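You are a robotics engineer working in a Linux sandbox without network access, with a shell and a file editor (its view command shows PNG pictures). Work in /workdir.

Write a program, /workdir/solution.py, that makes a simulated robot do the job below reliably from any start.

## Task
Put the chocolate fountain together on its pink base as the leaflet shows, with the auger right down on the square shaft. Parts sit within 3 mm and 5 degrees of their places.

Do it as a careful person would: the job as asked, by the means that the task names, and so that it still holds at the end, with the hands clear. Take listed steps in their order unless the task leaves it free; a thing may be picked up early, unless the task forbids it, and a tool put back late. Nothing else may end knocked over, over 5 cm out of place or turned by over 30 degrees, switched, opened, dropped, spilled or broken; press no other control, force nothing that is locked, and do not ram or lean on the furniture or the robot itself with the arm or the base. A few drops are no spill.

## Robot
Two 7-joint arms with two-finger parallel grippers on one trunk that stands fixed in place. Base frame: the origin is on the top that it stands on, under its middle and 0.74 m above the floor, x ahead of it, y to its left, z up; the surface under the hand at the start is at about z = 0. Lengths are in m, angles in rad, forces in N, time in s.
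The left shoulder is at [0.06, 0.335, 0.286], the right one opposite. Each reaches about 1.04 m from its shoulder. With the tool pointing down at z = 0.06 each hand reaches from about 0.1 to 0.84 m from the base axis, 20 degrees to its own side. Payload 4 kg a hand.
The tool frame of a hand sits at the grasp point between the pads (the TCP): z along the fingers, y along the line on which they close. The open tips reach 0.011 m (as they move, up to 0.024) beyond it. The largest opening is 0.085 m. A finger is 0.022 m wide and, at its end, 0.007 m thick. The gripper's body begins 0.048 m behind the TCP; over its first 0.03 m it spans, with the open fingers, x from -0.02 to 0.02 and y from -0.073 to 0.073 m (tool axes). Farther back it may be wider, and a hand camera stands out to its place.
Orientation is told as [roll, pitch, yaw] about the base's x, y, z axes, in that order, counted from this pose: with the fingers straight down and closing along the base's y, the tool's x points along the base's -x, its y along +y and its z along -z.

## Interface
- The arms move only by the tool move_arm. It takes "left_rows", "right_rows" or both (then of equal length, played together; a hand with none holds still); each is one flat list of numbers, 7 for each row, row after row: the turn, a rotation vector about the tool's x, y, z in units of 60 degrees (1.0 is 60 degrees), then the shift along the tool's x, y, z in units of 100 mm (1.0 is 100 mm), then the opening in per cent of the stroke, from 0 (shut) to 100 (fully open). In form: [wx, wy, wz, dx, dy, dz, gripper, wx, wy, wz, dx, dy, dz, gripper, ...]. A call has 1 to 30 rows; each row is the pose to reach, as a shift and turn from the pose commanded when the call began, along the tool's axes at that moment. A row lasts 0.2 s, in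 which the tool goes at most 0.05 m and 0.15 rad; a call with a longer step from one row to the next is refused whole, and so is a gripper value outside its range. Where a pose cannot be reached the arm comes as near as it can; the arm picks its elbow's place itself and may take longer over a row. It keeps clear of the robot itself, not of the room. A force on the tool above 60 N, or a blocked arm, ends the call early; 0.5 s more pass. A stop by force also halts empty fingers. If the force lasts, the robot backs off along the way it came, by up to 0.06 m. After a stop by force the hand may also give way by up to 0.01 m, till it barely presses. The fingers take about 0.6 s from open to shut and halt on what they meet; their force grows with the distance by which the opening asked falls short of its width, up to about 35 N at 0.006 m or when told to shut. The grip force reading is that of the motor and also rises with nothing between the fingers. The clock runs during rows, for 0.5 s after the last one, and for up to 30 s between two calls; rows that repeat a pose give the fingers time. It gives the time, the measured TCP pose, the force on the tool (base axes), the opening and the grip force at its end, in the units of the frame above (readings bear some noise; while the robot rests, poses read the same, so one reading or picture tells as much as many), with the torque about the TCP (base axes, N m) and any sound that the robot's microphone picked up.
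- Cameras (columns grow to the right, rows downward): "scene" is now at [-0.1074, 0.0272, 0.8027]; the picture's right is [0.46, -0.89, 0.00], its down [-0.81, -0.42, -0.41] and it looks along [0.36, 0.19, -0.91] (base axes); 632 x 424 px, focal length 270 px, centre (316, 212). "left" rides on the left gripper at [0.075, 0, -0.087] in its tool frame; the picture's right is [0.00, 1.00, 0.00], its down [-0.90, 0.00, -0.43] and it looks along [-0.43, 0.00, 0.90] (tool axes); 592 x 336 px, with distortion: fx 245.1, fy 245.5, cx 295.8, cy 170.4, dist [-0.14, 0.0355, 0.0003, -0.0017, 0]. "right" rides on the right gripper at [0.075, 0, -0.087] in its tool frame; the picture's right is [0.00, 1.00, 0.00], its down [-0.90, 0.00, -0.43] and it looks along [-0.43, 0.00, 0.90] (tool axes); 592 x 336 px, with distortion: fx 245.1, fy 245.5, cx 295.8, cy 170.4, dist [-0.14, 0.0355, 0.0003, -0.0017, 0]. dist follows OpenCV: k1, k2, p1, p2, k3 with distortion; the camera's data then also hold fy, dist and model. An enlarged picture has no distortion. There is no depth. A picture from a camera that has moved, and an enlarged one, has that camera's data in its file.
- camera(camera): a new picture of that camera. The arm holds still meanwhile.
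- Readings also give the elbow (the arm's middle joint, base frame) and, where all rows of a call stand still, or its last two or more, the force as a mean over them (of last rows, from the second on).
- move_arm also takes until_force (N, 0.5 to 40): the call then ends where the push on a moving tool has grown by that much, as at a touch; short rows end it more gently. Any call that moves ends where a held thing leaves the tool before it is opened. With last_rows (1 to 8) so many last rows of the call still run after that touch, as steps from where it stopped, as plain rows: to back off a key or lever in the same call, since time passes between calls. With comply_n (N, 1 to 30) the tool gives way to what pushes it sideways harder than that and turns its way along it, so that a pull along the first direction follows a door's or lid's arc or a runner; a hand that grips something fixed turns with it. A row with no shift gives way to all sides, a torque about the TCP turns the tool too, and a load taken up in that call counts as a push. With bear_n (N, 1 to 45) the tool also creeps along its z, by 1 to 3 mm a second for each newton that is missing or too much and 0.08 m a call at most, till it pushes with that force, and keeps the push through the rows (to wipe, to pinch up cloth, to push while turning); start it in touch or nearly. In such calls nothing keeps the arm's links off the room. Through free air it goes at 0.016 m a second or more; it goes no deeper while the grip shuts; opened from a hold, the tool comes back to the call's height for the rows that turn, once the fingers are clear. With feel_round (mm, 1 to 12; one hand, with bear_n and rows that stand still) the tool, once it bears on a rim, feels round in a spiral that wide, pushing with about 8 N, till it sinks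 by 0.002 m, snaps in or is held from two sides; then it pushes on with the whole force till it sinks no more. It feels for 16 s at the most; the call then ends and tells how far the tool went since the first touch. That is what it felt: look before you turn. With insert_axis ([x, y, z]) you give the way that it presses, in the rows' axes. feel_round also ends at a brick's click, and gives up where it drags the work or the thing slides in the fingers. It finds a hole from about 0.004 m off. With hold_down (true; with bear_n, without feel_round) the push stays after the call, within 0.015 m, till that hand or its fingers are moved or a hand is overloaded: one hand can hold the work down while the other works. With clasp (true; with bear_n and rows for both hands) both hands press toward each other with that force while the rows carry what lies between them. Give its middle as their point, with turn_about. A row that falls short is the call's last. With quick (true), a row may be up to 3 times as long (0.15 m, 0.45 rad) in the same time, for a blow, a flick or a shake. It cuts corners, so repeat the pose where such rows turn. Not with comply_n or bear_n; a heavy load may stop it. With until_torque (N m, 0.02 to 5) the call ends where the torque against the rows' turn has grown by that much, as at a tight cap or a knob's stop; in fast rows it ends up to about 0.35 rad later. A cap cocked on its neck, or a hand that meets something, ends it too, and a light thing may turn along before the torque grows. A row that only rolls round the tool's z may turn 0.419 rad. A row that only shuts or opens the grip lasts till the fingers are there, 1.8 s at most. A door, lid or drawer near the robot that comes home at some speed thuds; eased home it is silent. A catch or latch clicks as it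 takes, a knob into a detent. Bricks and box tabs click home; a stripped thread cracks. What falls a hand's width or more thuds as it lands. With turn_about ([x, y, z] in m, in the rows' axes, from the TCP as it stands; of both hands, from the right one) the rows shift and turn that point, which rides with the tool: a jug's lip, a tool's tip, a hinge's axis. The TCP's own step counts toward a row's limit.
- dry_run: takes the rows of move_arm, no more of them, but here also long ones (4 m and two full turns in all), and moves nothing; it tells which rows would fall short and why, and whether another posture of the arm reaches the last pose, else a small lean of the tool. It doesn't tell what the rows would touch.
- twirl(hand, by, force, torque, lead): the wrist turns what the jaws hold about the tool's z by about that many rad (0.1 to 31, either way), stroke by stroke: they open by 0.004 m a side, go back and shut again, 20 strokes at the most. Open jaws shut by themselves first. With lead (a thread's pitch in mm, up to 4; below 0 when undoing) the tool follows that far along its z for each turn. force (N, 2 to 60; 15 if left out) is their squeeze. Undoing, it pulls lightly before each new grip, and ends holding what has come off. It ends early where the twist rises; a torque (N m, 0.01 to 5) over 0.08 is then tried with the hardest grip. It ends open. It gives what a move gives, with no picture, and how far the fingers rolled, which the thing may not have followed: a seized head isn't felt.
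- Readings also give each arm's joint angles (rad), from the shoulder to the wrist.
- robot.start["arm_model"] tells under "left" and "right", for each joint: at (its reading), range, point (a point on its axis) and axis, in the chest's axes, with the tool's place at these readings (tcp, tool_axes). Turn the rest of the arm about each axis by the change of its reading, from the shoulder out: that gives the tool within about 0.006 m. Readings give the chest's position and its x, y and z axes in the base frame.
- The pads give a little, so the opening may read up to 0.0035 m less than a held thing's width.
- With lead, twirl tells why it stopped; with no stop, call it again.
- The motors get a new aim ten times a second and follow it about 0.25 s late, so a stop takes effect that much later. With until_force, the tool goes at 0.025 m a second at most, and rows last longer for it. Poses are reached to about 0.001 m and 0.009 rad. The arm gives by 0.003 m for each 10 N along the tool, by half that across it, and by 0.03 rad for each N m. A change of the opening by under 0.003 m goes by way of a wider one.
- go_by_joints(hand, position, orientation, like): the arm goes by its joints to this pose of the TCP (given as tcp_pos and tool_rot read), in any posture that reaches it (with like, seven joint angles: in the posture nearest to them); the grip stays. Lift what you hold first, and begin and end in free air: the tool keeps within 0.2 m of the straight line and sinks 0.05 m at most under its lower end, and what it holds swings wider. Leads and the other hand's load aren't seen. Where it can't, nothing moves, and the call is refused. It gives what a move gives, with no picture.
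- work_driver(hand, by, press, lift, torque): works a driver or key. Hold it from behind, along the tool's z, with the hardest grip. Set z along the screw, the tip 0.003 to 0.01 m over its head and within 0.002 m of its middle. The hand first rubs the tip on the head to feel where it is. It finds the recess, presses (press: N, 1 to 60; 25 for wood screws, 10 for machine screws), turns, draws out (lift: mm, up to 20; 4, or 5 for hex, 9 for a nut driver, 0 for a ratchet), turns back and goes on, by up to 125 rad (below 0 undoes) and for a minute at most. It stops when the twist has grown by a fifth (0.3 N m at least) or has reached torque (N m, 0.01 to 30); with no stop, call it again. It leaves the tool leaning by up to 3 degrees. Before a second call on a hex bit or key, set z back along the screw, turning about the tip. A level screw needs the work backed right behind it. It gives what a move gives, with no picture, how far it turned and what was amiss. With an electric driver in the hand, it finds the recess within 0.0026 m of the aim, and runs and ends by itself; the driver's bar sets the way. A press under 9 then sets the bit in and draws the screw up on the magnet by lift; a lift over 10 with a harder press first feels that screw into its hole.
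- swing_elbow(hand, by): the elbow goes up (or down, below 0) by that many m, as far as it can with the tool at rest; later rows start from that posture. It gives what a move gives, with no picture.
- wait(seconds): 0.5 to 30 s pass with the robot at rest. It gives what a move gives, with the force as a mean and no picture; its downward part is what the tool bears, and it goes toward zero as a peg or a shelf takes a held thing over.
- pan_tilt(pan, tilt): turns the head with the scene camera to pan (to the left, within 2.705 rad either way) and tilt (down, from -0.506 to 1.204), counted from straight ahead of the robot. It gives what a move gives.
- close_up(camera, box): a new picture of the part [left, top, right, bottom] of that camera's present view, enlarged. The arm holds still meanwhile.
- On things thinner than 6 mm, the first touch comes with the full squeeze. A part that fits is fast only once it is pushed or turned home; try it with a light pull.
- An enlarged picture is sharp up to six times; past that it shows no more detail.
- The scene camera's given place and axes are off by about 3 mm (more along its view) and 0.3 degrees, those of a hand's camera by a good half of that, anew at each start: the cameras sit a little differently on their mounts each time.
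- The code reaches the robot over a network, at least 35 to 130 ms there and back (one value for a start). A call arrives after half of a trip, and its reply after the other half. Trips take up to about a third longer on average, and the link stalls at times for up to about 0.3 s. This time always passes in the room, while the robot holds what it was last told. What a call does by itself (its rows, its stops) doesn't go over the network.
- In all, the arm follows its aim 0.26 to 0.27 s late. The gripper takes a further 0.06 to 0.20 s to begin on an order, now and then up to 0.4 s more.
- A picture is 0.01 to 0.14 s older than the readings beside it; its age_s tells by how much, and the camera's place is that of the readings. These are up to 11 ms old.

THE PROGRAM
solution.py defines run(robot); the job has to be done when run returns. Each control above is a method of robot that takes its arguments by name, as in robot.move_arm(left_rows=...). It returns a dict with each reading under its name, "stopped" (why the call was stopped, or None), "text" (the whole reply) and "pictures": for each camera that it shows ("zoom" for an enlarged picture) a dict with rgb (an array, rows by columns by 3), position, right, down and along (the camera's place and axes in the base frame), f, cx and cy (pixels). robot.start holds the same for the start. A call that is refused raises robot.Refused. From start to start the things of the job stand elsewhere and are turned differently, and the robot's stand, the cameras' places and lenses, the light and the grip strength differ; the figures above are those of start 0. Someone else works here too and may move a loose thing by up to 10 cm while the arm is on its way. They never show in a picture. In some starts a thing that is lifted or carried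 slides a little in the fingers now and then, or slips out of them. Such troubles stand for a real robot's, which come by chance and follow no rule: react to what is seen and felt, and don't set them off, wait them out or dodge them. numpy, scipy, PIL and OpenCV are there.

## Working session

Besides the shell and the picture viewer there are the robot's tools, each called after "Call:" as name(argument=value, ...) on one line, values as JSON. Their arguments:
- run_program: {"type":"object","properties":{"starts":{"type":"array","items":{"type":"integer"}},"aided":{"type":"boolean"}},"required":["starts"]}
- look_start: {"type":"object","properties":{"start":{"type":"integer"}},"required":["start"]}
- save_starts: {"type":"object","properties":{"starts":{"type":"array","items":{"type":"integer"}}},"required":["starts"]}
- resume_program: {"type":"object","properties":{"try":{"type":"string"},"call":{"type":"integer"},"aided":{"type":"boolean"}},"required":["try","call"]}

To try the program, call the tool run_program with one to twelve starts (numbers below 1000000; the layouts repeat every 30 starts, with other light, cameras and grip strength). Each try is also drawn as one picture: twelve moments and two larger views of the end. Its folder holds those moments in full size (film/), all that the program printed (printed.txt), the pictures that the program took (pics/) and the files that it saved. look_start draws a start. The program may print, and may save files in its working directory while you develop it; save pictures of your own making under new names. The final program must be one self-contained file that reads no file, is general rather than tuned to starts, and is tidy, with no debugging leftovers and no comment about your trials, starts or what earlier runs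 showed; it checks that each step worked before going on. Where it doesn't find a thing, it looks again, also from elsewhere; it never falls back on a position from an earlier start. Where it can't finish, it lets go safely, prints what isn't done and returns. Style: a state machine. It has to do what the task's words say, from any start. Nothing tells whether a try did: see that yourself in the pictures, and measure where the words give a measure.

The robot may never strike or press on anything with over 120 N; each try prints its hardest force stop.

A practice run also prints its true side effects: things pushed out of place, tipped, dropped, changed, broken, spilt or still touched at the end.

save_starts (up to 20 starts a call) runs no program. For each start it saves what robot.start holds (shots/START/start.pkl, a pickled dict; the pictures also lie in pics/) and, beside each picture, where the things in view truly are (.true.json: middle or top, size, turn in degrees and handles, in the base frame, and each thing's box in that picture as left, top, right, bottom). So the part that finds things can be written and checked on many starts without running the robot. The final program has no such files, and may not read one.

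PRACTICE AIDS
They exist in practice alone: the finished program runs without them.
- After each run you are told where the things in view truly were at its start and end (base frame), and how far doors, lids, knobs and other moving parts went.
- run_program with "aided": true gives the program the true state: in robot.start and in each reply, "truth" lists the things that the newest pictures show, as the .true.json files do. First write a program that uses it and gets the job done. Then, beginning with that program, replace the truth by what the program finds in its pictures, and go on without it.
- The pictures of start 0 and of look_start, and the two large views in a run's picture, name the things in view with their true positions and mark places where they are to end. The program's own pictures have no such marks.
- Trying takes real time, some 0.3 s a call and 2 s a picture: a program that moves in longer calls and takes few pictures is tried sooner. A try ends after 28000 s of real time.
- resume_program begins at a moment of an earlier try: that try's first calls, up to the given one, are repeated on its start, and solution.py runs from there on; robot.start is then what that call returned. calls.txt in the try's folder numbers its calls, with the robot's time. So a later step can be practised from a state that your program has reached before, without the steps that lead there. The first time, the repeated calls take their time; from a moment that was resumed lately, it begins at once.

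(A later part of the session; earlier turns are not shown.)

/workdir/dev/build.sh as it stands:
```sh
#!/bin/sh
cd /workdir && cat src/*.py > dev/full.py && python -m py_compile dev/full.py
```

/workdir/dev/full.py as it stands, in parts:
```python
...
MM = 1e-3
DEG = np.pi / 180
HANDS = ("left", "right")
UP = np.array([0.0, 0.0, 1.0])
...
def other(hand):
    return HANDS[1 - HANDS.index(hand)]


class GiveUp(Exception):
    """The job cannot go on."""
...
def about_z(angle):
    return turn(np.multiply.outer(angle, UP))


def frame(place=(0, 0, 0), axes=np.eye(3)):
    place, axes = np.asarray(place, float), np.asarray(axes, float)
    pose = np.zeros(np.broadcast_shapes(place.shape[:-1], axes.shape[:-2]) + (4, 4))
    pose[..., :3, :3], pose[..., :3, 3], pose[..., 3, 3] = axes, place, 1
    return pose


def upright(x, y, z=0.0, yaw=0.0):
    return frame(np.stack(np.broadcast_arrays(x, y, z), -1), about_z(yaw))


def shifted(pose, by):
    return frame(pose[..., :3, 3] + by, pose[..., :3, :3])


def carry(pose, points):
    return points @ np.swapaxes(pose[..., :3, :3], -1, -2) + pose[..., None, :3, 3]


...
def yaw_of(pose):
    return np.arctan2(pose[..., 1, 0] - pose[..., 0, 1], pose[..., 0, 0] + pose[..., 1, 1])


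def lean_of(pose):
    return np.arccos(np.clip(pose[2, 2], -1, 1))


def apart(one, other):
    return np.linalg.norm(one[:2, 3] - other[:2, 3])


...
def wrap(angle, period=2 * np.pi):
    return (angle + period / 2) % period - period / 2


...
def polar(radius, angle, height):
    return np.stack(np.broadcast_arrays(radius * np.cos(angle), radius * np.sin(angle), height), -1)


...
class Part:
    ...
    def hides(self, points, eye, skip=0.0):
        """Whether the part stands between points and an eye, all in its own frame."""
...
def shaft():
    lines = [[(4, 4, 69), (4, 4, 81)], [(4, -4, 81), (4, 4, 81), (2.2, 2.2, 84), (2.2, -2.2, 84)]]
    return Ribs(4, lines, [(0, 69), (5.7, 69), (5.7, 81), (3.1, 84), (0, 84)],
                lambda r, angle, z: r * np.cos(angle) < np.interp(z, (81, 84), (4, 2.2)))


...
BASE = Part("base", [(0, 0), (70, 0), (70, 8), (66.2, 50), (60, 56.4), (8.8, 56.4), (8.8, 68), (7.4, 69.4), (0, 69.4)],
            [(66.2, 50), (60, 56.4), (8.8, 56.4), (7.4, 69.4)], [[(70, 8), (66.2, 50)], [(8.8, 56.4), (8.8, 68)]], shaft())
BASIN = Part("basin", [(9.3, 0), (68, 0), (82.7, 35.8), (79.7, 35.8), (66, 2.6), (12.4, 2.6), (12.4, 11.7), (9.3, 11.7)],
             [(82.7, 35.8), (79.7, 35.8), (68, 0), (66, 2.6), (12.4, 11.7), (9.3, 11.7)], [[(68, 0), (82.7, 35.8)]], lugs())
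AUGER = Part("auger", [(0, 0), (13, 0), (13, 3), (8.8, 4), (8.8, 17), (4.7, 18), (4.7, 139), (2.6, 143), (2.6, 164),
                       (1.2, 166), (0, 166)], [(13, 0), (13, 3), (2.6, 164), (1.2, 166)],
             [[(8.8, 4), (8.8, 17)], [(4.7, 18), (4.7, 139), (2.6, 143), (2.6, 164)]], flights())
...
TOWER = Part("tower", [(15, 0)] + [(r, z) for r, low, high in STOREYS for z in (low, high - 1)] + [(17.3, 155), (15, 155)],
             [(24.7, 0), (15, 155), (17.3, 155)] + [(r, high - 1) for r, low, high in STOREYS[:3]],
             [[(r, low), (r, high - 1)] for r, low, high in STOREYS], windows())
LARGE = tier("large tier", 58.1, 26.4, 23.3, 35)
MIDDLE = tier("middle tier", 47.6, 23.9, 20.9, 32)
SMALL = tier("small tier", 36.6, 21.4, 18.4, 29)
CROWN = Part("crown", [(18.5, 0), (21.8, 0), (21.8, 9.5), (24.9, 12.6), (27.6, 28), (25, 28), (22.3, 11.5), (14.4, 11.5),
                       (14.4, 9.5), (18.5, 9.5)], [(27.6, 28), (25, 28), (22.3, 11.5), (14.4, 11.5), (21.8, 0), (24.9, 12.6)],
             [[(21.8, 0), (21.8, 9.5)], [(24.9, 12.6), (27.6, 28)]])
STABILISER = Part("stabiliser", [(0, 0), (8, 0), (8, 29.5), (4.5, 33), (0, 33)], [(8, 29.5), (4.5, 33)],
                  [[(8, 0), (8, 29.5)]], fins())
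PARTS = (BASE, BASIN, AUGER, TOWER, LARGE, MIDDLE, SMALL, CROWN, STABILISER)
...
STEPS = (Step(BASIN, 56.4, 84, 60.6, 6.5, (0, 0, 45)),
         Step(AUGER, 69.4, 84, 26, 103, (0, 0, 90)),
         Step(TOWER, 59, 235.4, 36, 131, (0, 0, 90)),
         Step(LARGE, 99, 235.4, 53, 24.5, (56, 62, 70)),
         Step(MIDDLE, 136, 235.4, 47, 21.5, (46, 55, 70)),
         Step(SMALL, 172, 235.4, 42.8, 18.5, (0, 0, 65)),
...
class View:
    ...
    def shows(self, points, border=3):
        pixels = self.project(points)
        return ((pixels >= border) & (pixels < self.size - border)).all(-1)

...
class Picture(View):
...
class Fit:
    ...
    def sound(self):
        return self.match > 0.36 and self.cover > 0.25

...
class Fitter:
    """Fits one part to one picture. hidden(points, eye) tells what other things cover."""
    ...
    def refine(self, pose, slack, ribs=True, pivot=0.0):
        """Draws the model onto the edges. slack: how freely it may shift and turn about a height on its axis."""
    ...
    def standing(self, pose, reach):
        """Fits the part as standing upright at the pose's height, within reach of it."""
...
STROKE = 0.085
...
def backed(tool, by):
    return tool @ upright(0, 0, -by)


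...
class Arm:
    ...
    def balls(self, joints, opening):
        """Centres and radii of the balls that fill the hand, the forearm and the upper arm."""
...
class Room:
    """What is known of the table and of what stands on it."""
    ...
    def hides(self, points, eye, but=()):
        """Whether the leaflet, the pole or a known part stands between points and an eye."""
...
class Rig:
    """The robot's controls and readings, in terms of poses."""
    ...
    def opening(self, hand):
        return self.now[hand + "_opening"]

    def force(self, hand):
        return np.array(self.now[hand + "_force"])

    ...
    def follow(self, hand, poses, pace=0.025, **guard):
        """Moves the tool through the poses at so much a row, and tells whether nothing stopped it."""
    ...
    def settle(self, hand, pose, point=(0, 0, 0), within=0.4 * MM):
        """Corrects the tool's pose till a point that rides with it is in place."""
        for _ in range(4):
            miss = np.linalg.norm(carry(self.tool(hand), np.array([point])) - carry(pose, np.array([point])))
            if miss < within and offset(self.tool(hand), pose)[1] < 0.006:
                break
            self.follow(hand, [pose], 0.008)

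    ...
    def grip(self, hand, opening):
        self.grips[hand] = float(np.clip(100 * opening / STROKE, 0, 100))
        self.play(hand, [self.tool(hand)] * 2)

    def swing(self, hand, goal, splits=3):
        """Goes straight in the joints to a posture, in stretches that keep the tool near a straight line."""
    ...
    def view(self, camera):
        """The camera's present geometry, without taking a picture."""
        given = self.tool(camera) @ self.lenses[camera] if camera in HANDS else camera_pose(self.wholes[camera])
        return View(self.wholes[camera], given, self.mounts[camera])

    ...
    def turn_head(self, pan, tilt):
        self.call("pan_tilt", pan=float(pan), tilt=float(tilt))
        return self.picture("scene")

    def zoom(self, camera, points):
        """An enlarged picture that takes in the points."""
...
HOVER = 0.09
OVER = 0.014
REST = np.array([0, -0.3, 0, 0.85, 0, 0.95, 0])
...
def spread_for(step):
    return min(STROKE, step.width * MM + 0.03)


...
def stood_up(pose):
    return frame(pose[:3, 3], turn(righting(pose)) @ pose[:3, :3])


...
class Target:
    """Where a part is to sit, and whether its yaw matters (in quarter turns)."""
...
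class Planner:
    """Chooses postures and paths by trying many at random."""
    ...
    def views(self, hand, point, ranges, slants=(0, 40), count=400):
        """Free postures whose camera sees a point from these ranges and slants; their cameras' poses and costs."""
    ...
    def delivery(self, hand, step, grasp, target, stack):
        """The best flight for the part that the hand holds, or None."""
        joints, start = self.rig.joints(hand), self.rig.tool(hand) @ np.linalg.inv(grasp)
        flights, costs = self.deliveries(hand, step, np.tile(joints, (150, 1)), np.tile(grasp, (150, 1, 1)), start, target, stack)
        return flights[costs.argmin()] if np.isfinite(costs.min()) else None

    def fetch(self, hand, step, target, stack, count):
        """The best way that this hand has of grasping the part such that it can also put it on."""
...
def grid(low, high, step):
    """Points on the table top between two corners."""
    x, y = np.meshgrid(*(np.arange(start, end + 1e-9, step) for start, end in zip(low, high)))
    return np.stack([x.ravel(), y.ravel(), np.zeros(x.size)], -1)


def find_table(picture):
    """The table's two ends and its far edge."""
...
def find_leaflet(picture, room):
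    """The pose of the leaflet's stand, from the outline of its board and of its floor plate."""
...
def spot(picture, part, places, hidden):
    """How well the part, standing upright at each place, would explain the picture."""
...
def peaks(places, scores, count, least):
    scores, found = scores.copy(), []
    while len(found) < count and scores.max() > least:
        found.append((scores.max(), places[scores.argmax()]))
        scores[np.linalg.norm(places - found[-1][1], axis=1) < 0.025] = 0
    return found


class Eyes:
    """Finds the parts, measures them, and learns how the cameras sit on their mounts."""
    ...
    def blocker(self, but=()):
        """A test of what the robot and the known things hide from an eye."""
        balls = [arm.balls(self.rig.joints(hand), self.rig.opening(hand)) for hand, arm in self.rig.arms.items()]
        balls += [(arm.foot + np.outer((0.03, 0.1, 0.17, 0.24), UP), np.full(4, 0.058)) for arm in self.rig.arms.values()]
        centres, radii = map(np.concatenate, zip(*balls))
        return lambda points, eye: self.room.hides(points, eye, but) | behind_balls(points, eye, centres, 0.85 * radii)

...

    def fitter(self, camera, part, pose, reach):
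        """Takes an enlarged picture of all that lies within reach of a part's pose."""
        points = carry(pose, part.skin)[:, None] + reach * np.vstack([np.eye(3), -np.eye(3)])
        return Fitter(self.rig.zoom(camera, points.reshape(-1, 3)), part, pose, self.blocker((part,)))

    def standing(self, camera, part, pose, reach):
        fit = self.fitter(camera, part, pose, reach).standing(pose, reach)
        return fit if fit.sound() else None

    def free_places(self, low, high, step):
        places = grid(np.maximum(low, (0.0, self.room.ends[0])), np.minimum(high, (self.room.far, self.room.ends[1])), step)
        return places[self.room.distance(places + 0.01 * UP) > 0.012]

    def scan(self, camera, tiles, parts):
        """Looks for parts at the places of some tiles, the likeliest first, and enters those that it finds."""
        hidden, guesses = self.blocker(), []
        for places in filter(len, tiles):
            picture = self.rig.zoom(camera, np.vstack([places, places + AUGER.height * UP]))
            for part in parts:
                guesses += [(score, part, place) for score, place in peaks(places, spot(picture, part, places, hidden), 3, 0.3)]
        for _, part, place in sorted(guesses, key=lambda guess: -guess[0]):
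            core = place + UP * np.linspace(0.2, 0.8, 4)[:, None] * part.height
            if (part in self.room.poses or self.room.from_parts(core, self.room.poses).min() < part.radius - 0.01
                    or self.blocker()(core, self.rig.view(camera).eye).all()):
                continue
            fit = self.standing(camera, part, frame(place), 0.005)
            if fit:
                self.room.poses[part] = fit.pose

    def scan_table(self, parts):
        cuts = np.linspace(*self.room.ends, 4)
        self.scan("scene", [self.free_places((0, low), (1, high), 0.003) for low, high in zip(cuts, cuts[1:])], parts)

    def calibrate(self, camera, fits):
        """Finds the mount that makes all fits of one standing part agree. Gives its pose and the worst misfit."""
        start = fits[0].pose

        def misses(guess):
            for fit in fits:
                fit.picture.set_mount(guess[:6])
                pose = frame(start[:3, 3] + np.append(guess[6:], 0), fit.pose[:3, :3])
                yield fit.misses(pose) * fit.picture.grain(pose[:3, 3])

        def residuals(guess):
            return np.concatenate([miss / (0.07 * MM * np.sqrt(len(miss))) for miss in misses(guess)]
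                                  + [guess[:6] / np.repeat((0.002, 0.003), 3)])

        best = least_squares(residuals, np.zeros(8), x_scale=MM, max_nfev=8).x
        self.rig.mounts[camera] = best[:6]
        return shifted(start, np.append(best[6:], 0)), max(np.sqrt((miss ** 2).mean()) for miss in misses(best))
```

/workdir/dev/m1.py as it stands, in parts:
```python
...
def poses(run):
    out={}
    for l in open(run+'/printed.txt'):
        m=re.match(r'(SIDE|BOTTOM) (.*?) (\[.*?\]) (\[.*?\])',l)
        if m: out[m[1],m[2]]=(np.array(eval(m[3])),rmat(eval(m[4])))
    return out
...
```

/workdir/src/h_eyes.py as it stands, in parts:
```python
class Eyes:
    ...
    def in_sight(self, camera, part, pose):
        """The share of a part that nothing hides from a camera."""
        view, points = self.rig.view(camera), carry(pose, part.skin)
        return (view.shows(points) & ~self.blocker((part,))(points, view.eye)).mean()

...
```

View /workdir/pics/a.png

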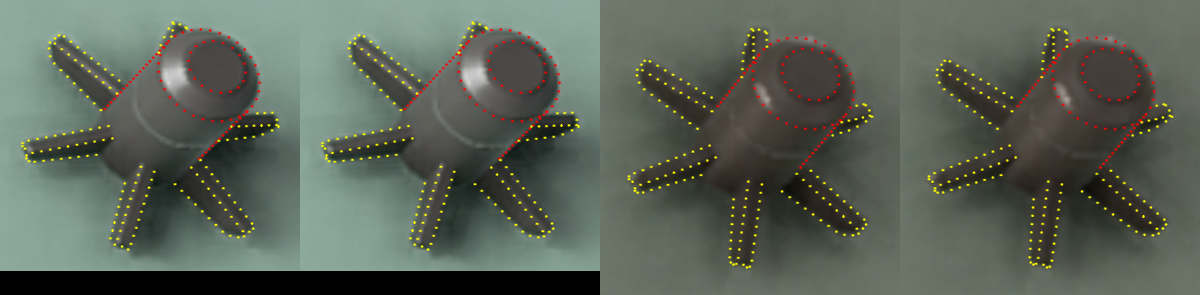

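```bash
cd /workdir && python - <<'E'
p='/workdir/src/h_eyes.py'; s=open(p).read()
s=s.replace("frame(place), 0.005)","frame(place), 0.015 if part is STABILISER else 0.006)")
s=s.replace('''    def calibrate(self''','''    def held(self, hand, part, grasp):
        """The part's fit in the fingers, where it may have slid, or swung about the line on which they close."""
        tool = self.rig.tool(hand)
        pose = tool @ np.linalg.inv(grasp)
        fitter = self.fitter(hand, part, pose, 0.012)
        slack = (0.003, 0.003, 0.003, 0.03, 0.03, 0.1 if part.ribs else 0)
        return fitter.refine(fitter.refine(pose, slack, pivot=grasp[2, 3]).pose, slack, pivot=grasp[2, 3])

    def calibrate(self''')
open(p,'w').write(s)
E
cat > src/i_job.py <<'E'
# ---------------------------------------------------------------- the job

class Job:
    """The state machine. A state is a method that does its share of the work and returns the next state."""

    def __init__(self, robot):
        self.rig, self.room = Rig(robot), Room()
        self.planner, self.eyes = Planner(self.rig, self.room), Eyes(self.rig, self.room)
        self.done = self.attempts = 0
        self.calibrated = set()
        self.hand = self.grasp = self.plan = self.gauged_by = None

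    @property
    def step(self):
        return STEPS[self.done]

    @property
    def stack(self):
        return PARTS[:self.done + 1]

    @property
    def missing(self):
        return [part for part in PARTS if part not in self.room.poses]

    @property
    def anchor(self):
        """The part of the stack on which the next one is centred."""
        return {BASIN: BASE, AUGER: BASIN, TOWER: BASIN, STABILISER: CROWN}.get(self.step.part, TOWER)

    def target(self):
        x, y = self.room.poses[self.anchor][:2, 3]
        return Target(upright(x, y, self.step.seat * MM, yaw_of(self.room.poses[BASE])), self.step.part is AUGER)

    def load(self):
        """The pose of the part in the hand."""
        return self.rig.tool(self.hand) @ np.linalg.inv(self.grasp)

    def go(self, hand, joints):
        for _ in range(2):
            route = self.planner.route(hand, joints)
            if route is not None and all(self.rig.swing(hand, posture) for posture in route[1:]):
                return True
        return False

    def park(self, hand):
        if abs(self.rig.joints(hand) - REST).max() > 0.1 and not self.go(hand, REST):
            raise GiveUp(f"the {hand} arm finds no way to its rest")

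    def look_at(self, hand, part, ranges, earlier=()):
        """Brings a hand's camera to where it sees a part, turned well away from earlier views."""
        self.park(other(hand))
        pose = self.room.poses[part]
        joints, eyes, costs = self.planner.views(hand, pose[:3, 3] + UP * part.height * 0.7, ranges)
        if earlier:
            costs -= 3 * np.min([abs(wrap(np.arctan2(*eyes[:, 1::-1, 0].T) - np.arctan2(*eye[1::-1, 0]))) for eye in earlier], 0)
        others = [thing for thing in self.room.poses if apart(self.room.poses[thing], pose) < 0.02]
        best = [index for index in np.argsort(costs)[:40]
                if self.room.hides(carry(pose, part.skin), eyes[index, :3, 3], others).mean() < 0.15]
        return any(self.go(hand, joints[index]) for index in best[:3])

    # ------------------------------------------------------------ states

    def survey(self):
        """Parks the arms out of the head camera's way, and finds the table and the leaflet."""
        self.room.ends, self.room.far = (-0.4, 0.4), 0.7
        for hand in HANDS:
            tool = self.rig.tool(hand)
            self.rig.follow(hand, [shifted(tool, UP * max(0.36 - tool[2, 3], 0))], 0.04)
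            span = self.rig.arms[hand].balls(self.rig.joints(hand), STROKE)[0][:, 1]
            self.room.ends = min(self.room.ends[0], span.min() - 0.06), max(self.room.ends[1], span.max() + 0.06)
        for hand in HANDS:
            self.park(hand)
        picture = self.rig.turn_head(0, 1.1)
        self.room.ends, self.room.far = find_table(picture)
        self.room.leaflet = find_leaflet(picture, self.room)
        return self.find

    def find(self):
        """Finds the missing parts: by the head camera, then by the hands' cameras where that does not see."""
        for hand in HANDS:
            self.park(hand)
        self.eyes.scan_table(self.missing)
        places = self.eyes.free_places((0, -1), (1, 1), 0.02)
        unseen = places[~self.eyes.sees(self.rig.view("scene"), places)]
        for _ in range(14):
            if not self.missing:
                return self.prepare
            unseen = unseen if len(unseen) > 3 else places
            centre = unseen[(np.linalg.norm(unseen[:, None] - unseen, axis=-1) < 0.12).sum(1).argmax()]
            near = np.linalg.norm(unseen - centre, axis=1) < 0.2
            hand = HANDS[int(centre[1] < 0)]
            self.park(other(hand))
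            joints, eyes, costs = self.planner.views(hand, centre, (0.33, 0.5), (0, 50))
            best = np.argsort(costs)[:25]
            shares = [np.mean(~self.room.hides(unseen[near], eyes[index, :3, 3])) for index in best]
            if any(self.go(hand, joints[index]) for index in best[np.argsort(costs[best] - 5 * np.array(shares))][:3]):
                self.eyes.scan(hand, [self.eyes.free_places(centre[:2] - 0.2, centre[:2] + 0.2, 0.003)], self.missing)
                near &= self.eyes.sees(self.rig.view(hand), unseen)
            unseen = unseen[~near & (np.linalg.norm(unseen - centre, axis=1) > 0.03)]
        raise GiveUp("not found: " + ", ".join(part.name for part in self.missing))

    def calibrate(self):
        """Looks at the base from all round, to learn how the hands' cameras sit."""
        hand, fits = next(hand for hand in HANDS if hand not in self.calibrated), []
        for ranges in ((0.22, 0.28), (0.14, 0.18)) * 2:
            if self.look_at(hand, BASE, ranges, [fit.picture.pose for fit in fits]):
                fit = self.eyes.standing(hand, BASE, self.room.poses[BASE], 0.012)
                fits += [fit] if fit else []
        self.room.poses[BASE], misfit = self.eyes.calibrate(hand, fits)
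        self.calibrated.add(hand)
        return self.prepare

    def prepare(self):
        """Chooses hand and grasp for the next part."""
        if self.done == len(STEPS):
            return self.finish
        if len(self.calibrated) < len(HANDS):
            return self.calibrate
        self.attempts += 1
        if self.attempts > 3:
            raise GiveUp(f"the {self.step.part.name} would not go on")
        plans = [self.planner.fetch(hand, self.step, self.target(), self.stack, 700) for hand in HANDS]
        self.plan = min(plans, key=lambda plan: plan.cost + 0.5 * (plan.hand != self.gauged_by))
        if np.isinf(self.plan.cost):
            return self.prepare
        self.hand = self.plan.hand
        return self.gauge

    def gauge(self):
        """Measures the stack with the hand that is to put the next part on."""
        if self.gauged_by != self.hand:
            self.look_at(self.hand, self.anchor, (0.14, 0.22))
        fit = self.eyes.standing(self.hand, self.anchor, self.room.poses[self.anchor], 0.005)
        self.room.poses[self.anchor] = fit.pose
        if self.step.part is AUGER:
            self.room.poses[BASE] = self.eyes.shaft(self.hand, self.room.poses[BASE])
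        return self.approach

    def approach(self):
        """Brings the open fingers round the part, looking at it on the way."""
        part, hand, self.grasp = self.step.part, self.hand, self.plan.grasp
        self.park(other(hand))
        self.rig.grip(hand, spread_for(self.step))
        if not self.go(hand, self.plan.joints):
            return self.prepare
        for distance in (0.035, 0.0):
            before = self.room.poses[part]
            fit = self.eyes.standing(hand, part, before, 0.012 if distance else 0.003)
            if not fit:
                self.rig.follow(hand, [backed(before @ self.grasp, HOVER)])
                del self.room.poses[part]
                return self.find
            spin = yaw_of(before) - yaw_of(fit.pose)
            self.grasp = upright(0, 0, 0, spin - wrap(spin, part.period) if part is BASIN else spin) @ self.grasp
            self.room.poses[part] = fit.pose
            tool = fit.pose @ self.grasp
            if distance:
                self.rig.follow(hand, [backed(tool, HOVER)])
            if not self.rig.follow(hand, [backed(tool, distance)], 0.005, until_force=4):
                self.rig.follow(hand, [backed(tool, HOVER)])
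                return self.prepare
        self.rig.settle(hand, tool)
        return self.take

    def take(self):
        """Shuts the fingers, and checks by their opening that they hold the part."""
        self.grasp = np.linalg.inv(self.room.poses[self.step.part]) @ self.rig.tool(self.hand)
        self.rig.grip(self.hand, 0)
        if abs(self.rig.opening(self.hand) - self.step.width * MM) > 0.005:
            return self.let_go
        return self.bring

    def bring(self):
        """Carries the part to above the stack."""
        flight = self.planner.delivery(self.hand, self.step, self.grasp, self.target(), self.stack)
        if flight is None or not self.rig.follow(self.hand, flight @ self.grasp, 0.02):
            raise GiveUp("carry")
        return self.align

    def align(self):
        """Measures how the part sits in the fingers, and sets it on the stack's axis."""
        fit = self.eyes.held(self.hand, self.step.part, self.grasp)
        if fit.sound():
            self.grasp = np.linalg.inv(fit.pose) @ self.rig.tool(self.hand)
        self.rig.settle(self.hand, self.on_axis(self.step.entry * MM + OVER / 2), np.linalg.inv(self.grasp)[:3, 3])
        return self.insert

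    def on_axis(self, height):
        """The tool's pose that holds the part upright on the stack's axis with its foot at that height."""
        target, yaw = self.target(), yaw_of(self.load())
        if target.keyed:
            yaw += wrap(yaw_of(target.pose) - yaw, np.pi / 2)
        return upright(*target.pose[:2, 3], height, yaw) @ self.grasp

    def insert(self):
        """Lowers the part by touch."""
        seat = self.step.seat * MM
        while self.load()[2, 3] > seat - 0.005:
            height = max(self.load()[2, 3] - 0.03, seat - 0.007)
            if not self.rig.follow(self.hand, [self.on_axis(height)], 0.0012, until_force=3):
                break
            self.rig.settle(self.hand, self.on_axis(height), np.linalg.inv(self.grasp)[:3, 3])
        self.room.poses[self.step.part] = self.load()
        return self.release

    def release(self):
        self.rig.grip(self.hand, self.rig.opening(self.hand) + 0.016)
        self.rig.follow(self.hand, [backed(self.rig.tool(self.hand), HOVER)], 0.012)
        return self.verify

    def verify(self):
        part = self.step.part
        pose = stood_up(self.room.poses[part])
        pose[2, 3] = self.step.seat * MM
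        fit = self.eyes.fitter(self.hand, part, pose, 0.005).refine(pose, (0.003, 0.003, 0.003, 0.02, 0.02, 0))
        self.room.poses[part] = pose
        self.done, self.attempts, self.gauged_by = self.done + 1, 0, self.hand
        return self.prepare

    def let_go(self):
        self.rig.grip(self.hand, spread_for(self.step))
        self.rig.follow(self.hand, [backed(self.rig.tool(self.hand), HOVER)], 0.012)
        return self.prepare

    def finish(self):
        for hand in HANDS:
            self.park(hand)
        print("The fountain is together.")


def run(robot):
    job = Job(robot)
    state = job.survey
    try:
        while state:
            state = state()
    except GiveUp as reason:
        print("Not done:", reason)
E
python - <<'E'
p='/workdir/src/h_eyes.py'; s=open(p).read()
s=s.replace('''    def fitter(self''','''    def sees(self, view, places):
        """At which places on the table a part would be in full view."""
        points = (places[:, None] + polar(0.025, np.arange(4) * np.pi / 2, 0.015)).reshape(-1, 3)
        return (view.shows(points) & ~self.blocker()(points, view.eye)).reshape(-1, 4).all(1)

    def fitter(self''')
s=s.replace('''    def held(self''','''    def shaft(self, camera, pose):
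        """The base's pose, from a close look at its boss and square shaft."""
        picture = self.rig.zoom(camera, carry(pose, polar(0.016, np.arange(8), np.tile((0.06, 0.09), 4))))
        return Fitter(picture, BASE, pose, self.blocker((BASE,))).standing(pose, 0.002).pose

    def held(self''')
open(p,'w').write(s)
E
cat > dev/wrap.py <<'E'


# ================= development wrapper
import pickle,time,traceback
np.set_printoptions(precision=2,suppress=True,linewidth=200)
_NAMES={'fountain base':BASE,'fountain basin':BASIN,'fountain auger':AUGER,'fountain tower':TOWER,'large fountain tier':LARGE,'middle fountain tier':MIDDLE,'small fountain tier':SMALL,'fountain crown':CROWN,'auger stabiliser':STABILISER}
_L=open('log.txt','w'); _T={}; _PICS=[]; _S=dict(calls=0,pics=0,job=None,state='',t0=time.process_time(),last=None)
def log(*a): print(*a,file=_L,flush=True)
def _p(T): return f"{T[:3,3]*1000} y{yaw_of(T)/DEG:.0f} l{lean_of(T)/DEG:.1f}"
def _tr(part):
    t=_T.get(part); return '' if t is None else f"T{[round(v*1000) for v in t['centre']]} z{t['foot_top_z'][0]*1000:.0f} y{t['yaw']:.0f} l{t['tilt']}"
_call=Rig.call
def _c(s,control,**k):
    _S['calls']+=1
    try: r=_call(s,control,**k)
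    except Exception as e: log('   REFUSED',control,str(e)[:200]); raise
    if r.get('pictures'): _S['pics']+=1; _S['last']=r['pictures'].get('zoom') or list(r['pictures'].values())[0]
    for t in r.get('truth') or []:
        if t['name'] in _NAMES:
            p=_NAMES[t['name']]; o=_T.get(p); j=_S['job']
            if o and np.linalg.norm(np.subtract(o['centre'],t['centre']))>.003 and (p is not STEPS[min(j.done,7)].part or _S['state'] in('approach','prepare','gauge','find','calibrate')): log('   !! MOVED',p.name,o['centre'],'->',t['centre'],t['tilt'])
            _T[p]=t
    if control in('move_arm','go_by_joints') and (r['stopped'] or VERBOSE and _S['state'] in VERBOSE or 'short' in r['text'] or 'sound' in r['text'] or 'thud' in r['text']):
        h=k.get('hand') or ('left' if 'left_rows' in k else 'right'); j=_S['job']
        extra=[l for l in r['text'].split('\n') if not l.startswith(('left','right','time','chest','head'))]
        log(f"   #{_S['calls']} {control} {h} t{r['time']:.0f} F{s.force(h)} M{np.array(r[h+'_torque'])} o{s.opening(h)*1000:.1f}",_p(j.load()) if j.grasp is not None and h==j.hand else '',str(extra)[:260] if extra else '')
    return r
Rig.call=_c
_reach=Rig.reaches
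def _r(s,*a): _S['calls']+=1; o=_reach(s,*a); log('   reaches',o); return o
Rig.reaches=_r
_pi=Picture.__init__
def _pk(s,d,m): _pi(s,d,m); s.data=d; s.m=np.array(m)
Picture.__init__=_pk
def _keep(tag,part,fit,**more):
    d=fit.picture.data; j=_S['job']
    _PICS.append(dict(tag=tag,state=_S['state'],call=_S['calls'],part=part.name,pose=fit.pose,match=fit.match,mount=fit.picture.m,truth=_T.get(part),jpg=cv2.imencode('.png',d['rgb'])[1],data={k:v for k,v in d.items() if k!='rgb'},now={k:v for k,v in j.rig.now.items() if k not in('pictures','truth','text')},room={p.name:T for p,T in j.room.poses.items()},leaflet=j.room.leaflet,**more))
_ft=Eyes.fitter
def _f(s,camera,part,pose,reach):
    f=_ft(s,camera,part,pose,reach); _S['fitter']=(camera,part,pose); return f
Eyes.fitter=_f
def _hook(name):
    fn=getattr(Eyes,name)
    def w(s,*a,**k):
        fits=[]; rf=Fitter.refine
        def spy(f,*b,**c): fits.append((f.part,rf(f,*b,**c))); return fits[-1][1]
        Fitter.refine=spy
        try: o=fn(s,*a,**k)
        finally: Fitter.refine=rf
        if fits:
            part,f=fits[-1][0],(o if isinstance(o,Fit) else max((x[1] for x in fits),key=lambda x:x.match))
            _keep(name,part,f,camera=a[0],args=[x for x in a if isinstance(x,(np.ndarray,float))])
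            log(f"   [{len(_PICS)-1}] {name} {a[0]} {part.name} {'' if o is not None else 'NONE '}m{f.match:.2f} c{f.cover:.2f} r{f.rib_match:.2f}",_p(o if isinstance(o,np.ndarray) else f.pose),_tr(part))
        return o
    setattr(Eyes,name,w)
for _n in ('standing','held','shaft','seated','lying'):
    if hasattr(Eyes,_n): _hook(_n)
_cal=Eyes.calibrate
def _cl(s,camera,fits):
    o=_cal(s,camera,fits); log('   cal',camera,len(fits),s.rig.mounts[camera]*1000,_p(o[0]),f'misfit {o[1]*1000:.2f}'); return o
Eyes.calibrate=_cl
VERBOSE=('insert','take')
def _state(name):
    fn=getattr(Job,name)
    def w(s,*a):
        _S['job']=s; _S['state']=name; part=STEPS[min(s.done,7)].part
        log(f"#{_S['calls']} t{s.rig.now['time']:.0f} cpu{time.process_time()-_S['t0']:.0f} {name} {part.name} {s.hand}")
        o=fn(s,*a)
        if name=='prepare' and s.plan is not None and s.plan.grasp is not None and o.__name__ not in('finish','find','calibrate'): log(f"   plan {s.plan.hand} cost {s.plan.cost:.2f} tilt {180-lean_of(s.plan.grasp)/DEG:.0f}")
        if name=='bring' and SNAP: s.rig.picture(s.hand)
        return o
    w.__name__=name; setattr(Job,name,w)
SNAP=True
_src=[n for n in Job.__dict__]
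for _n in _src[_src.index('survey'):]:
    if callable(getattr(Job,_n)) and not _n.startswith('_') and _n not in('on_axis',): _state(_n)
_run=run
def run(robot):
    try: _run(robot)
    except Exception: log(traceback.format_exc()); print('CRASH',traceback.format_exc()[-300:])
    log('END',_S['calls'],'calls',_S['pics'],'pics cpu',time.process_time()-_S['t0'])
    pickle.dump(dict(pics=_PICS,start={k:v for k,v in robot.start.items()}),open('log.pkl','wb'))
E
cat > dev/mk.sh <<'E'
#!/bin/sh
cd /workdir && sh dev/build.sh && cat dev/full.py dev/wrap.py > solution.py && python -m py_compile solution.py && wc -l dev/full.py
E
sh dev/mk.sh
```

```text
1464 dev/full.py
```

Call:
run_program(starts=[39], aided=true)

```text
start 39: the program ran to its end; ended at 92 s after 43 calls; force stops 0; side effects: none; picture: runs/014_start39/film.png
truly, at the start (base frame, m): fountain base middle [0.178, -0.139, 0.042], turned 120.0 degrees; fountain basin middle [0.181, 0.151, 0.018], turned 54.0 degrees; fountain auger middle [0.307, 0.395, 0.083], turned -73.0 degrees; fountain tower middle [0.217, 0.341, 0.078], turned 45.0 degrees; large fountain tier middle [0.361, -0.152, 0.018], turned -83.0 degrees; middle fountain tier middle [0.444, -0.309, 0.016], turned 70.0 degrees; small fountain tier middle [0.316, -0.464, 0.015], turned -56.0 degrees; fountain crown middle [0.4, 0.274, 0.014], turned -81.0 degrees; auger stabiliser middle [0.358, 0.051, 0.017], turned -59.0 degrees; leaflet middle [0.571, -0.002, 0.133], turned -89.0 degrees
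truly, at the end (base frame, m): fountain base middle [0.245, -0.085, 0.042], turned 117.0 degrees; fountain basin middle [0.181, 0.151, 0.018], turned 54.0 degrees; fountain auger middle [0.307, 0.395, 0.083], turned -73.0 degrees; fountain tower middle [0.217, 0.341, 0.078], turned 45.0 degrees; large fountain tier middle [0.361, -0.152, 0.018], turned -83.0 degrees; middle fountain tier middle [0.444, -0.309, 0.016], turned 70.0 degrees; small fountain tier middle [0.316, -0.464, 0.015], turned -56.0 degrees; fountain crown middle [0.4, 0.274, 0.014], turned -81.0 degrees; auger stabiliser middle [0.358, 0.051, 0.017], turned -59.0 degrees; leaflet middle [0.571, -0.002, 0.133], turned -89.0 degrees
CRASH ^^^
  File "solution.py", line 1524, in _cl
    o=_cal(s,camera,fits); log('   cal',camera,len(fits),s.rig.mounts[camera]*1000,_p(o[0]),f'misfit {o[1]*1000:.2f}'); return o
  File "solution.py", line 1210, in calibrate
    start = fits[0].pose
            ~~~~^^^
IndexError: list index out of range
```

```bash
cd /workdir; cat runs/014_start39/log.txt | cut -c1-220; cat runs/014_start39/calls.txt | tr '\n' ';'
```

```text
#0 t0 cpu0 survey basin None
#8 t21 cpu2 find basin None
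   [0] standing scene stabiliser m0.70 c1.00 r0.77 [358.7   51.85   0.  ] y1 l0.0 T[358, 51, 17] z0 y-59 l0
   [1] standing scene basin m0.54 c1.00 r0.35 [181.1  152.01   0.  ] y54 l0.0 T[181, 151, 18] z0 y54 l0
   [2] standing scene large tier m0.50 c1.00 r0.00 [ 361.43 -151.89    0.  ] y0 l0.0 T[361, -152, 18] z0 y-83 l0
   [3] standing scene middle tier m0.80 c1.00 r0.00 [ 444.55 -310.59    0.  ] y0 l0.0 T[444, -309, 16] z0 y70 l0
   [4] standing scene small tier m0.70 c1.00 r0.00 [ 316.24 -465.49    0.  ] y0 l0.0 T[316, -464, 15] z0 y-56 l0
   [5] standing scene crown m0.52 c1.00 r0.00 [401.67 274.69   0.  ] y0 l0.0 T[400, 274, 14] z0 y-81 l0
   [6] standing scene base m0.62 c1.00 r0.50 [ 177.59 -139.07    0.  ] y28 l0.0 T[178, -139, 42] z0 y120 l0
   [7] standing scene auger m0.51 c1.00 r0.50 [307.72 395.96   0.  ] y-83 l0.0 T[307, 395, 83] z0 y-73 l0
   [8] standing scene tower m0.59 c1.00 r0.37 [217.48 343.13   0.  ] y25 l0.0 T[217, 341, 78] z0 y45 l0
#20 t21 cpu23 prepare basin None
#20 t21 cpu23 calibrate basin None
   [9] standing left base m0.73 c1.00 r0.31 [ 175.56 -138.86    0.  ] y25 l0.0 T[178, -139, 42] z0 y120 l0
   !! MOVED base [0.178, -0.139, 0.042] -> [0.191, -0.128, 0.042] 0
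   !! MOVED base [0.191, -0.128, 0.042] -> [0.198, -0.122, 0.043] 1
   [10] standing left base NONE m0.30 c0.79 r0.08 [ 187.9  -131.99    0.  ] y28 l0.0 T[198, -122, 43] z-1 y121 l1
   !! MOVED base [0.198, -0.122, 0.043] -> [0.245, -0.085, 0.042] 0
   [11] standing left base NONE m0.01 c1.00 r0.05 [ 180.26 -124.51    0.  ] y28 l0.0 T[245, -85, 42] z0 y117 l0
   [12] standing left base NONE m0.02 c0.84 r0.05 [ 187.15 -130.41    0.  ] y28 l0.0 T[245, -85, 42] z0 y117 l0
   cal left 1 [-0.   -0.09  0.41  0.33 -0.3  -0.06] [ 175.83 -139.      0.  ] y25 l0.0 misfit 0.16
#31 t65 cpu26 prepare basin None
#31 t65 cpu26 calibrate basin None
   [13] standing right base NONE m0.01 c1.00 r0.00 [ 188.84 -139.68    0.  ] y25 l0.0 T[245, -85, 42] z0 y117 l0
   [14] standing right base NONE m0.03 c1.00 r0.00 [ 180.09 -125.65    0.  ] y25 l0.0 T[245, -85, 42] z0 y117 l0
   [15] standing right base NONE m0.03 c1.00 r0.00 [ 188.3 -138.7    0. ] y25 l0.0 T[245, -85, 42] z0 y117 l0
   [16] standing right base NONE m0.03 c1.00 r0.01 [ 185.25 -132.4     0.  ] y25 l0.0 T[245, -85, 42] z0 y117 l0
Traceback (most recent call last):
  File "solution.py", line 1543, in run
    try: _run(robot)
         ~~~~^^^^^^^
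  File "solution.py", line 1462, in run
    state = state()
  File "solution.py", line 1532, in w
    o=fn(s,*a)
  File "solution.py", line 1335, in calibrate
    self.room.poses[BASE], misfit = self.eyes.calibrate(hand, fits)
                                    ~~~~~~~~~~~~~~~~~~~^^^^^^^^^^^^
  File "solution.py", line 1524, in _cl
    o=_cal(s,camera,fits); log('   cal',camera,len(fits),s.rig.mounts[camera]*1000,_p(o[0]),f'misfit {o[1]*1000:.2f}'); return o
  File "solution.py", line 1210, in calibrate
    start = fits[0].pose
            ~~~~^^^
IndexError: list index out of range

END 43 calls 21 pics cpu 28.963816743000002
1 0.8 s move_arm;2 1.8 s move_arm;3 6.5 s go_by_joints;4 10.7 s go_by_joints;5 15.0 s go_by_joints;6 19.5 s go_by_joints;7 20.6 s pan_tilt;8 20.7 s camera;9 22.1 s close_up;10 27.7 s close_up;11 31.9 s close_up;12 36.2 s close_up;13 36.9 s close_up;14 38.2 s close_up;15 38.4 s close_up;16 38.7 s close_up;17 38.9 s close_up;18 39.1 s close_up;19 40.9 s close_up;20 42.4 s close_up;21 45.9 s go_by_joints;22 48.6 s go_by_joints;23 48.6 s close_up;24 58.1 s go_by_joints;25 59.3 s go_by_joints;26 59.3 s close_up;27 61.1 s go_by_joints;28 63.3 s go_by_joints;29 63.4 s close_up;30 65.2 s go_by_joints;31 65.2 s close_up;32 70.0 s go_by_joints;33 72.7 s go_by_joints;34 75.4 s go_by_joints;35 78.3 s go_by_joints;36 80.8 s go_by_joints;37 80.9 s close_up;38 86.6 s go_by_joints;39 86.7 s close_up;40 88.8 s go_by_joints;41 88.8 s close_up;42 91.7 s go_by_joints;43 91.8 s close_up;
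```

```bash
cd /workdir && python - <<'E'
p='/workdir/src/h_eyes.py'; s=open(p).read()
s=s.replace('''    def shaft(self''','''    def gone(self, parts):
        """Those of some parts that the head camera no longer sees in their places."""
        poses = self.room.poses
        parts = [part for part in parts if self.in_sight("scene", part, poses[part]) > 0.7]
        if not parts:
            return []
        picture = self.rig.zoom("scene", np.vstack([carry(poses[part], 1.3 * part.skin) for part in parts]))
        nearby = grid((-0.008, -0.008), (0.008, 0.008), 0.002)
        doubted = [part for part in parts
                   if spot(picture, part, poses[part][:3, 3] + nearby, self.blocker((part,))).max() < 0.4]
        return [part for part in doubted if not self.standing("scene", part, poses[part], 0.01)]

    def move(self, stack, start, end):
        """Enters that the stack has gone over the table as one of its parts did."""
        spin = about_z(wrap(yaw_of(end) - yaw_of(start), np.pi / 2))
        change = frame((end[:3, 3] - spin @ start[:3, 3]) * (1, 1, 0), spin)
        self.room.poses.update({part: change @ self.room.poses[part] for part in stack})

    def stack(self, stack):
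        """Where the head camera sees the stack's widest part, at its place or within a hand's length of it."""
        part, poses = stack[:2][-1], self.room.poses
        start = poses[part]
        fit = self.standing("scene", part, start, 0.008)
        if fit:
            return fit.pose
        places = start[:3, 3] + grid((-0.13, -0.13), (0.13, 0.13), 0.003)
        picture = self.rig.zoom("scene", np.vstack([places + polar(part.radius, angle, 0.02) for angle in range(6)]))
        for _, place in peaks(places, spot(picture, part, places, self.blocker(stack)), 3, 0.15):
            self.move(stack, start, frame(place, start[:3, :3]))
            fit = self.standing("scene", part, poses[part], 0.006)
            self.move(stack, poses[part], start)
            if fit:
                return fit.pose
        return None

    def shaft(self''')
open(p,'w').write(s)

p='/workdir/src/i_job.py'; s=open(p).read()
s=s.replace('''                fit = self.eyes.standing(hand, BASE, self.room.poses[BASE], 0.012)
                fits += [fit] if fit else []
        self.room.poses[BASE], misfit = self.eyes.calibrate(hand, fits)
        self.calibrated.add(hand)
        return self.prepare
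''','''                fits.append(self.eyes.standing(hand, BASE, self.room.poses[BASE], 0.012))
                if not fits[-1]:
                    return self.lose(BASE)
        if len(fits) > 2:
            self.room.poses[BASE], misfit = self.eyes.calibrate(hand, fits)
            if misfit < 0.5 * MM:
                self.calibrated.add(hand)
                self.gauged_by = hand
        return self.prepare
''')
s=s.replace('''    # ------------------------------------------------------------ states
''','''    def lose(self, *parts):
        for part in parts:
            del self.room.poses[part]
        return self.find

    def follow_stack(self):
        """Enters how far the head camera has seen the stack go since it last looked. Tells whether it saw it."""
        part, seen = self.stack[:2][-1], self.eyes.stack(self.stack)
        if seen is None:
            return False
        before = self.sighting if self.sighting is not None else self.room.poses[part]
        if apart(before, seen) > (0.01 if self.sighting is None else 0.001):
            self.eyes.move(self.stack, before, seen)
            self.sighting = seen
        elif self.sighting is None:
            self.sighting = seen
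        return True

    # ------------------------------------------------------------ states
''')
s=s.replace("self.plan = self.gauged_by = None","self.plan = self.gauged_by = self.sighting = None")
s=s.replace('''        self.attempts += 1
''','''        gone = self.eyes.gone(PARTS[self.done + bool(self.done):])
        if gone:
            return self.lose(*gone)
        self.attempts += 1
''')
s=s.replace('''        fit = self.eyes.standing(self.hand, self.anchor, self.room.poses[self.anchor], 0.005)
        self.room.poses[self.anchor] = fit.pose
''','''        fit = self.eyes.standing(self.hand, self.anchor, self.room.poses[self.anchor], 0.005)
        self.sighting = None
        if not fit:
            self.park(self.hand)
            self.follow_stack()
            self.gauged_by = None
            return self.prepare
        self.room.poses[self.anchor] = fit.pose
        self.follow_stack()
''')
s=s.replace('''                del self.room.poses[part]
                return self.find
            spin''','''                return self.lose(part)
            spin''')
s=s.replace('''        fit = self.eyes.held(self.hand''','''        self.follow_stack()
        fit = self.eyes.held(self.hand''')
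s=s.replace("self.attempts > 3","self.attempts > 5")
open(p,'w').write(s)
E
sh dev/mk.sh
```

```text
1531 dev/full.py
```

Call:
run_program(starts=[39], aided=true)

```text
start 39: the program ran to its end; ended at 758 s after 394 calls; force stops 0; side effects: none; picture: runs/015_start39/film.png
truly, at the start (base frame, m): fountain base middle [0.178, -0.139, 0.042], turned 120.0 degrees; fountain basin middle [0.181, 0.151, 0.018], turned 54.0 degrees; fountain auger middle [0.307, 0.395, 0.083], turned -73.0 degrees; fountain tower middle [0.217, 0.341, 0.078], turned 45.0 degrees; large fountain tier middle [0.361, -0.152, 0.018], turned -83.0 degrees; middle fountain tier middle [0.444, -0.309, 0.016], turned 70.0 degrees; small fountain tier middle [0.316, -0.464, 0.015], turned -56.0 degrees; fountain crown middle [0.4, 0.274, 0.014], turned -81.0 degrees; auger stabiliser middle [0.358, 0.051, 0.017], turned -59.0 degrees; leaflet middle [0.571, -0.002, 0.133], turned -89.0 degrees
truly, at the end (base frame, m): fountain base middle [0.178, -0.139, 0.042], turned 120.0 degrees; fountain basin middle [0.177, -0.139, 0.074], turned 104.0 degrees; fountain auger middle [0.177, -0.139, 0.152], turned -150.0 degrees; fountain tower middle [0.176, -0.139, 0.138], turned 111.0 degrees; large fountain tier middle [0.176, -0.138, 0.118], turned -35.0 degrees; middle fountain tier middle [0.176, -0.138, 0.154], turned 0.0 degrees; small fountain tier middle [0.176, -0.139, 0.187], turned -132.0 degrees; fountain crown middle [0.176, -0.139, 0.219], turned -172.0 degrees; auger stabiliser middle [0.175, -0.14, 0.235], turned -96.0 degrees
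The fountain is together.
```

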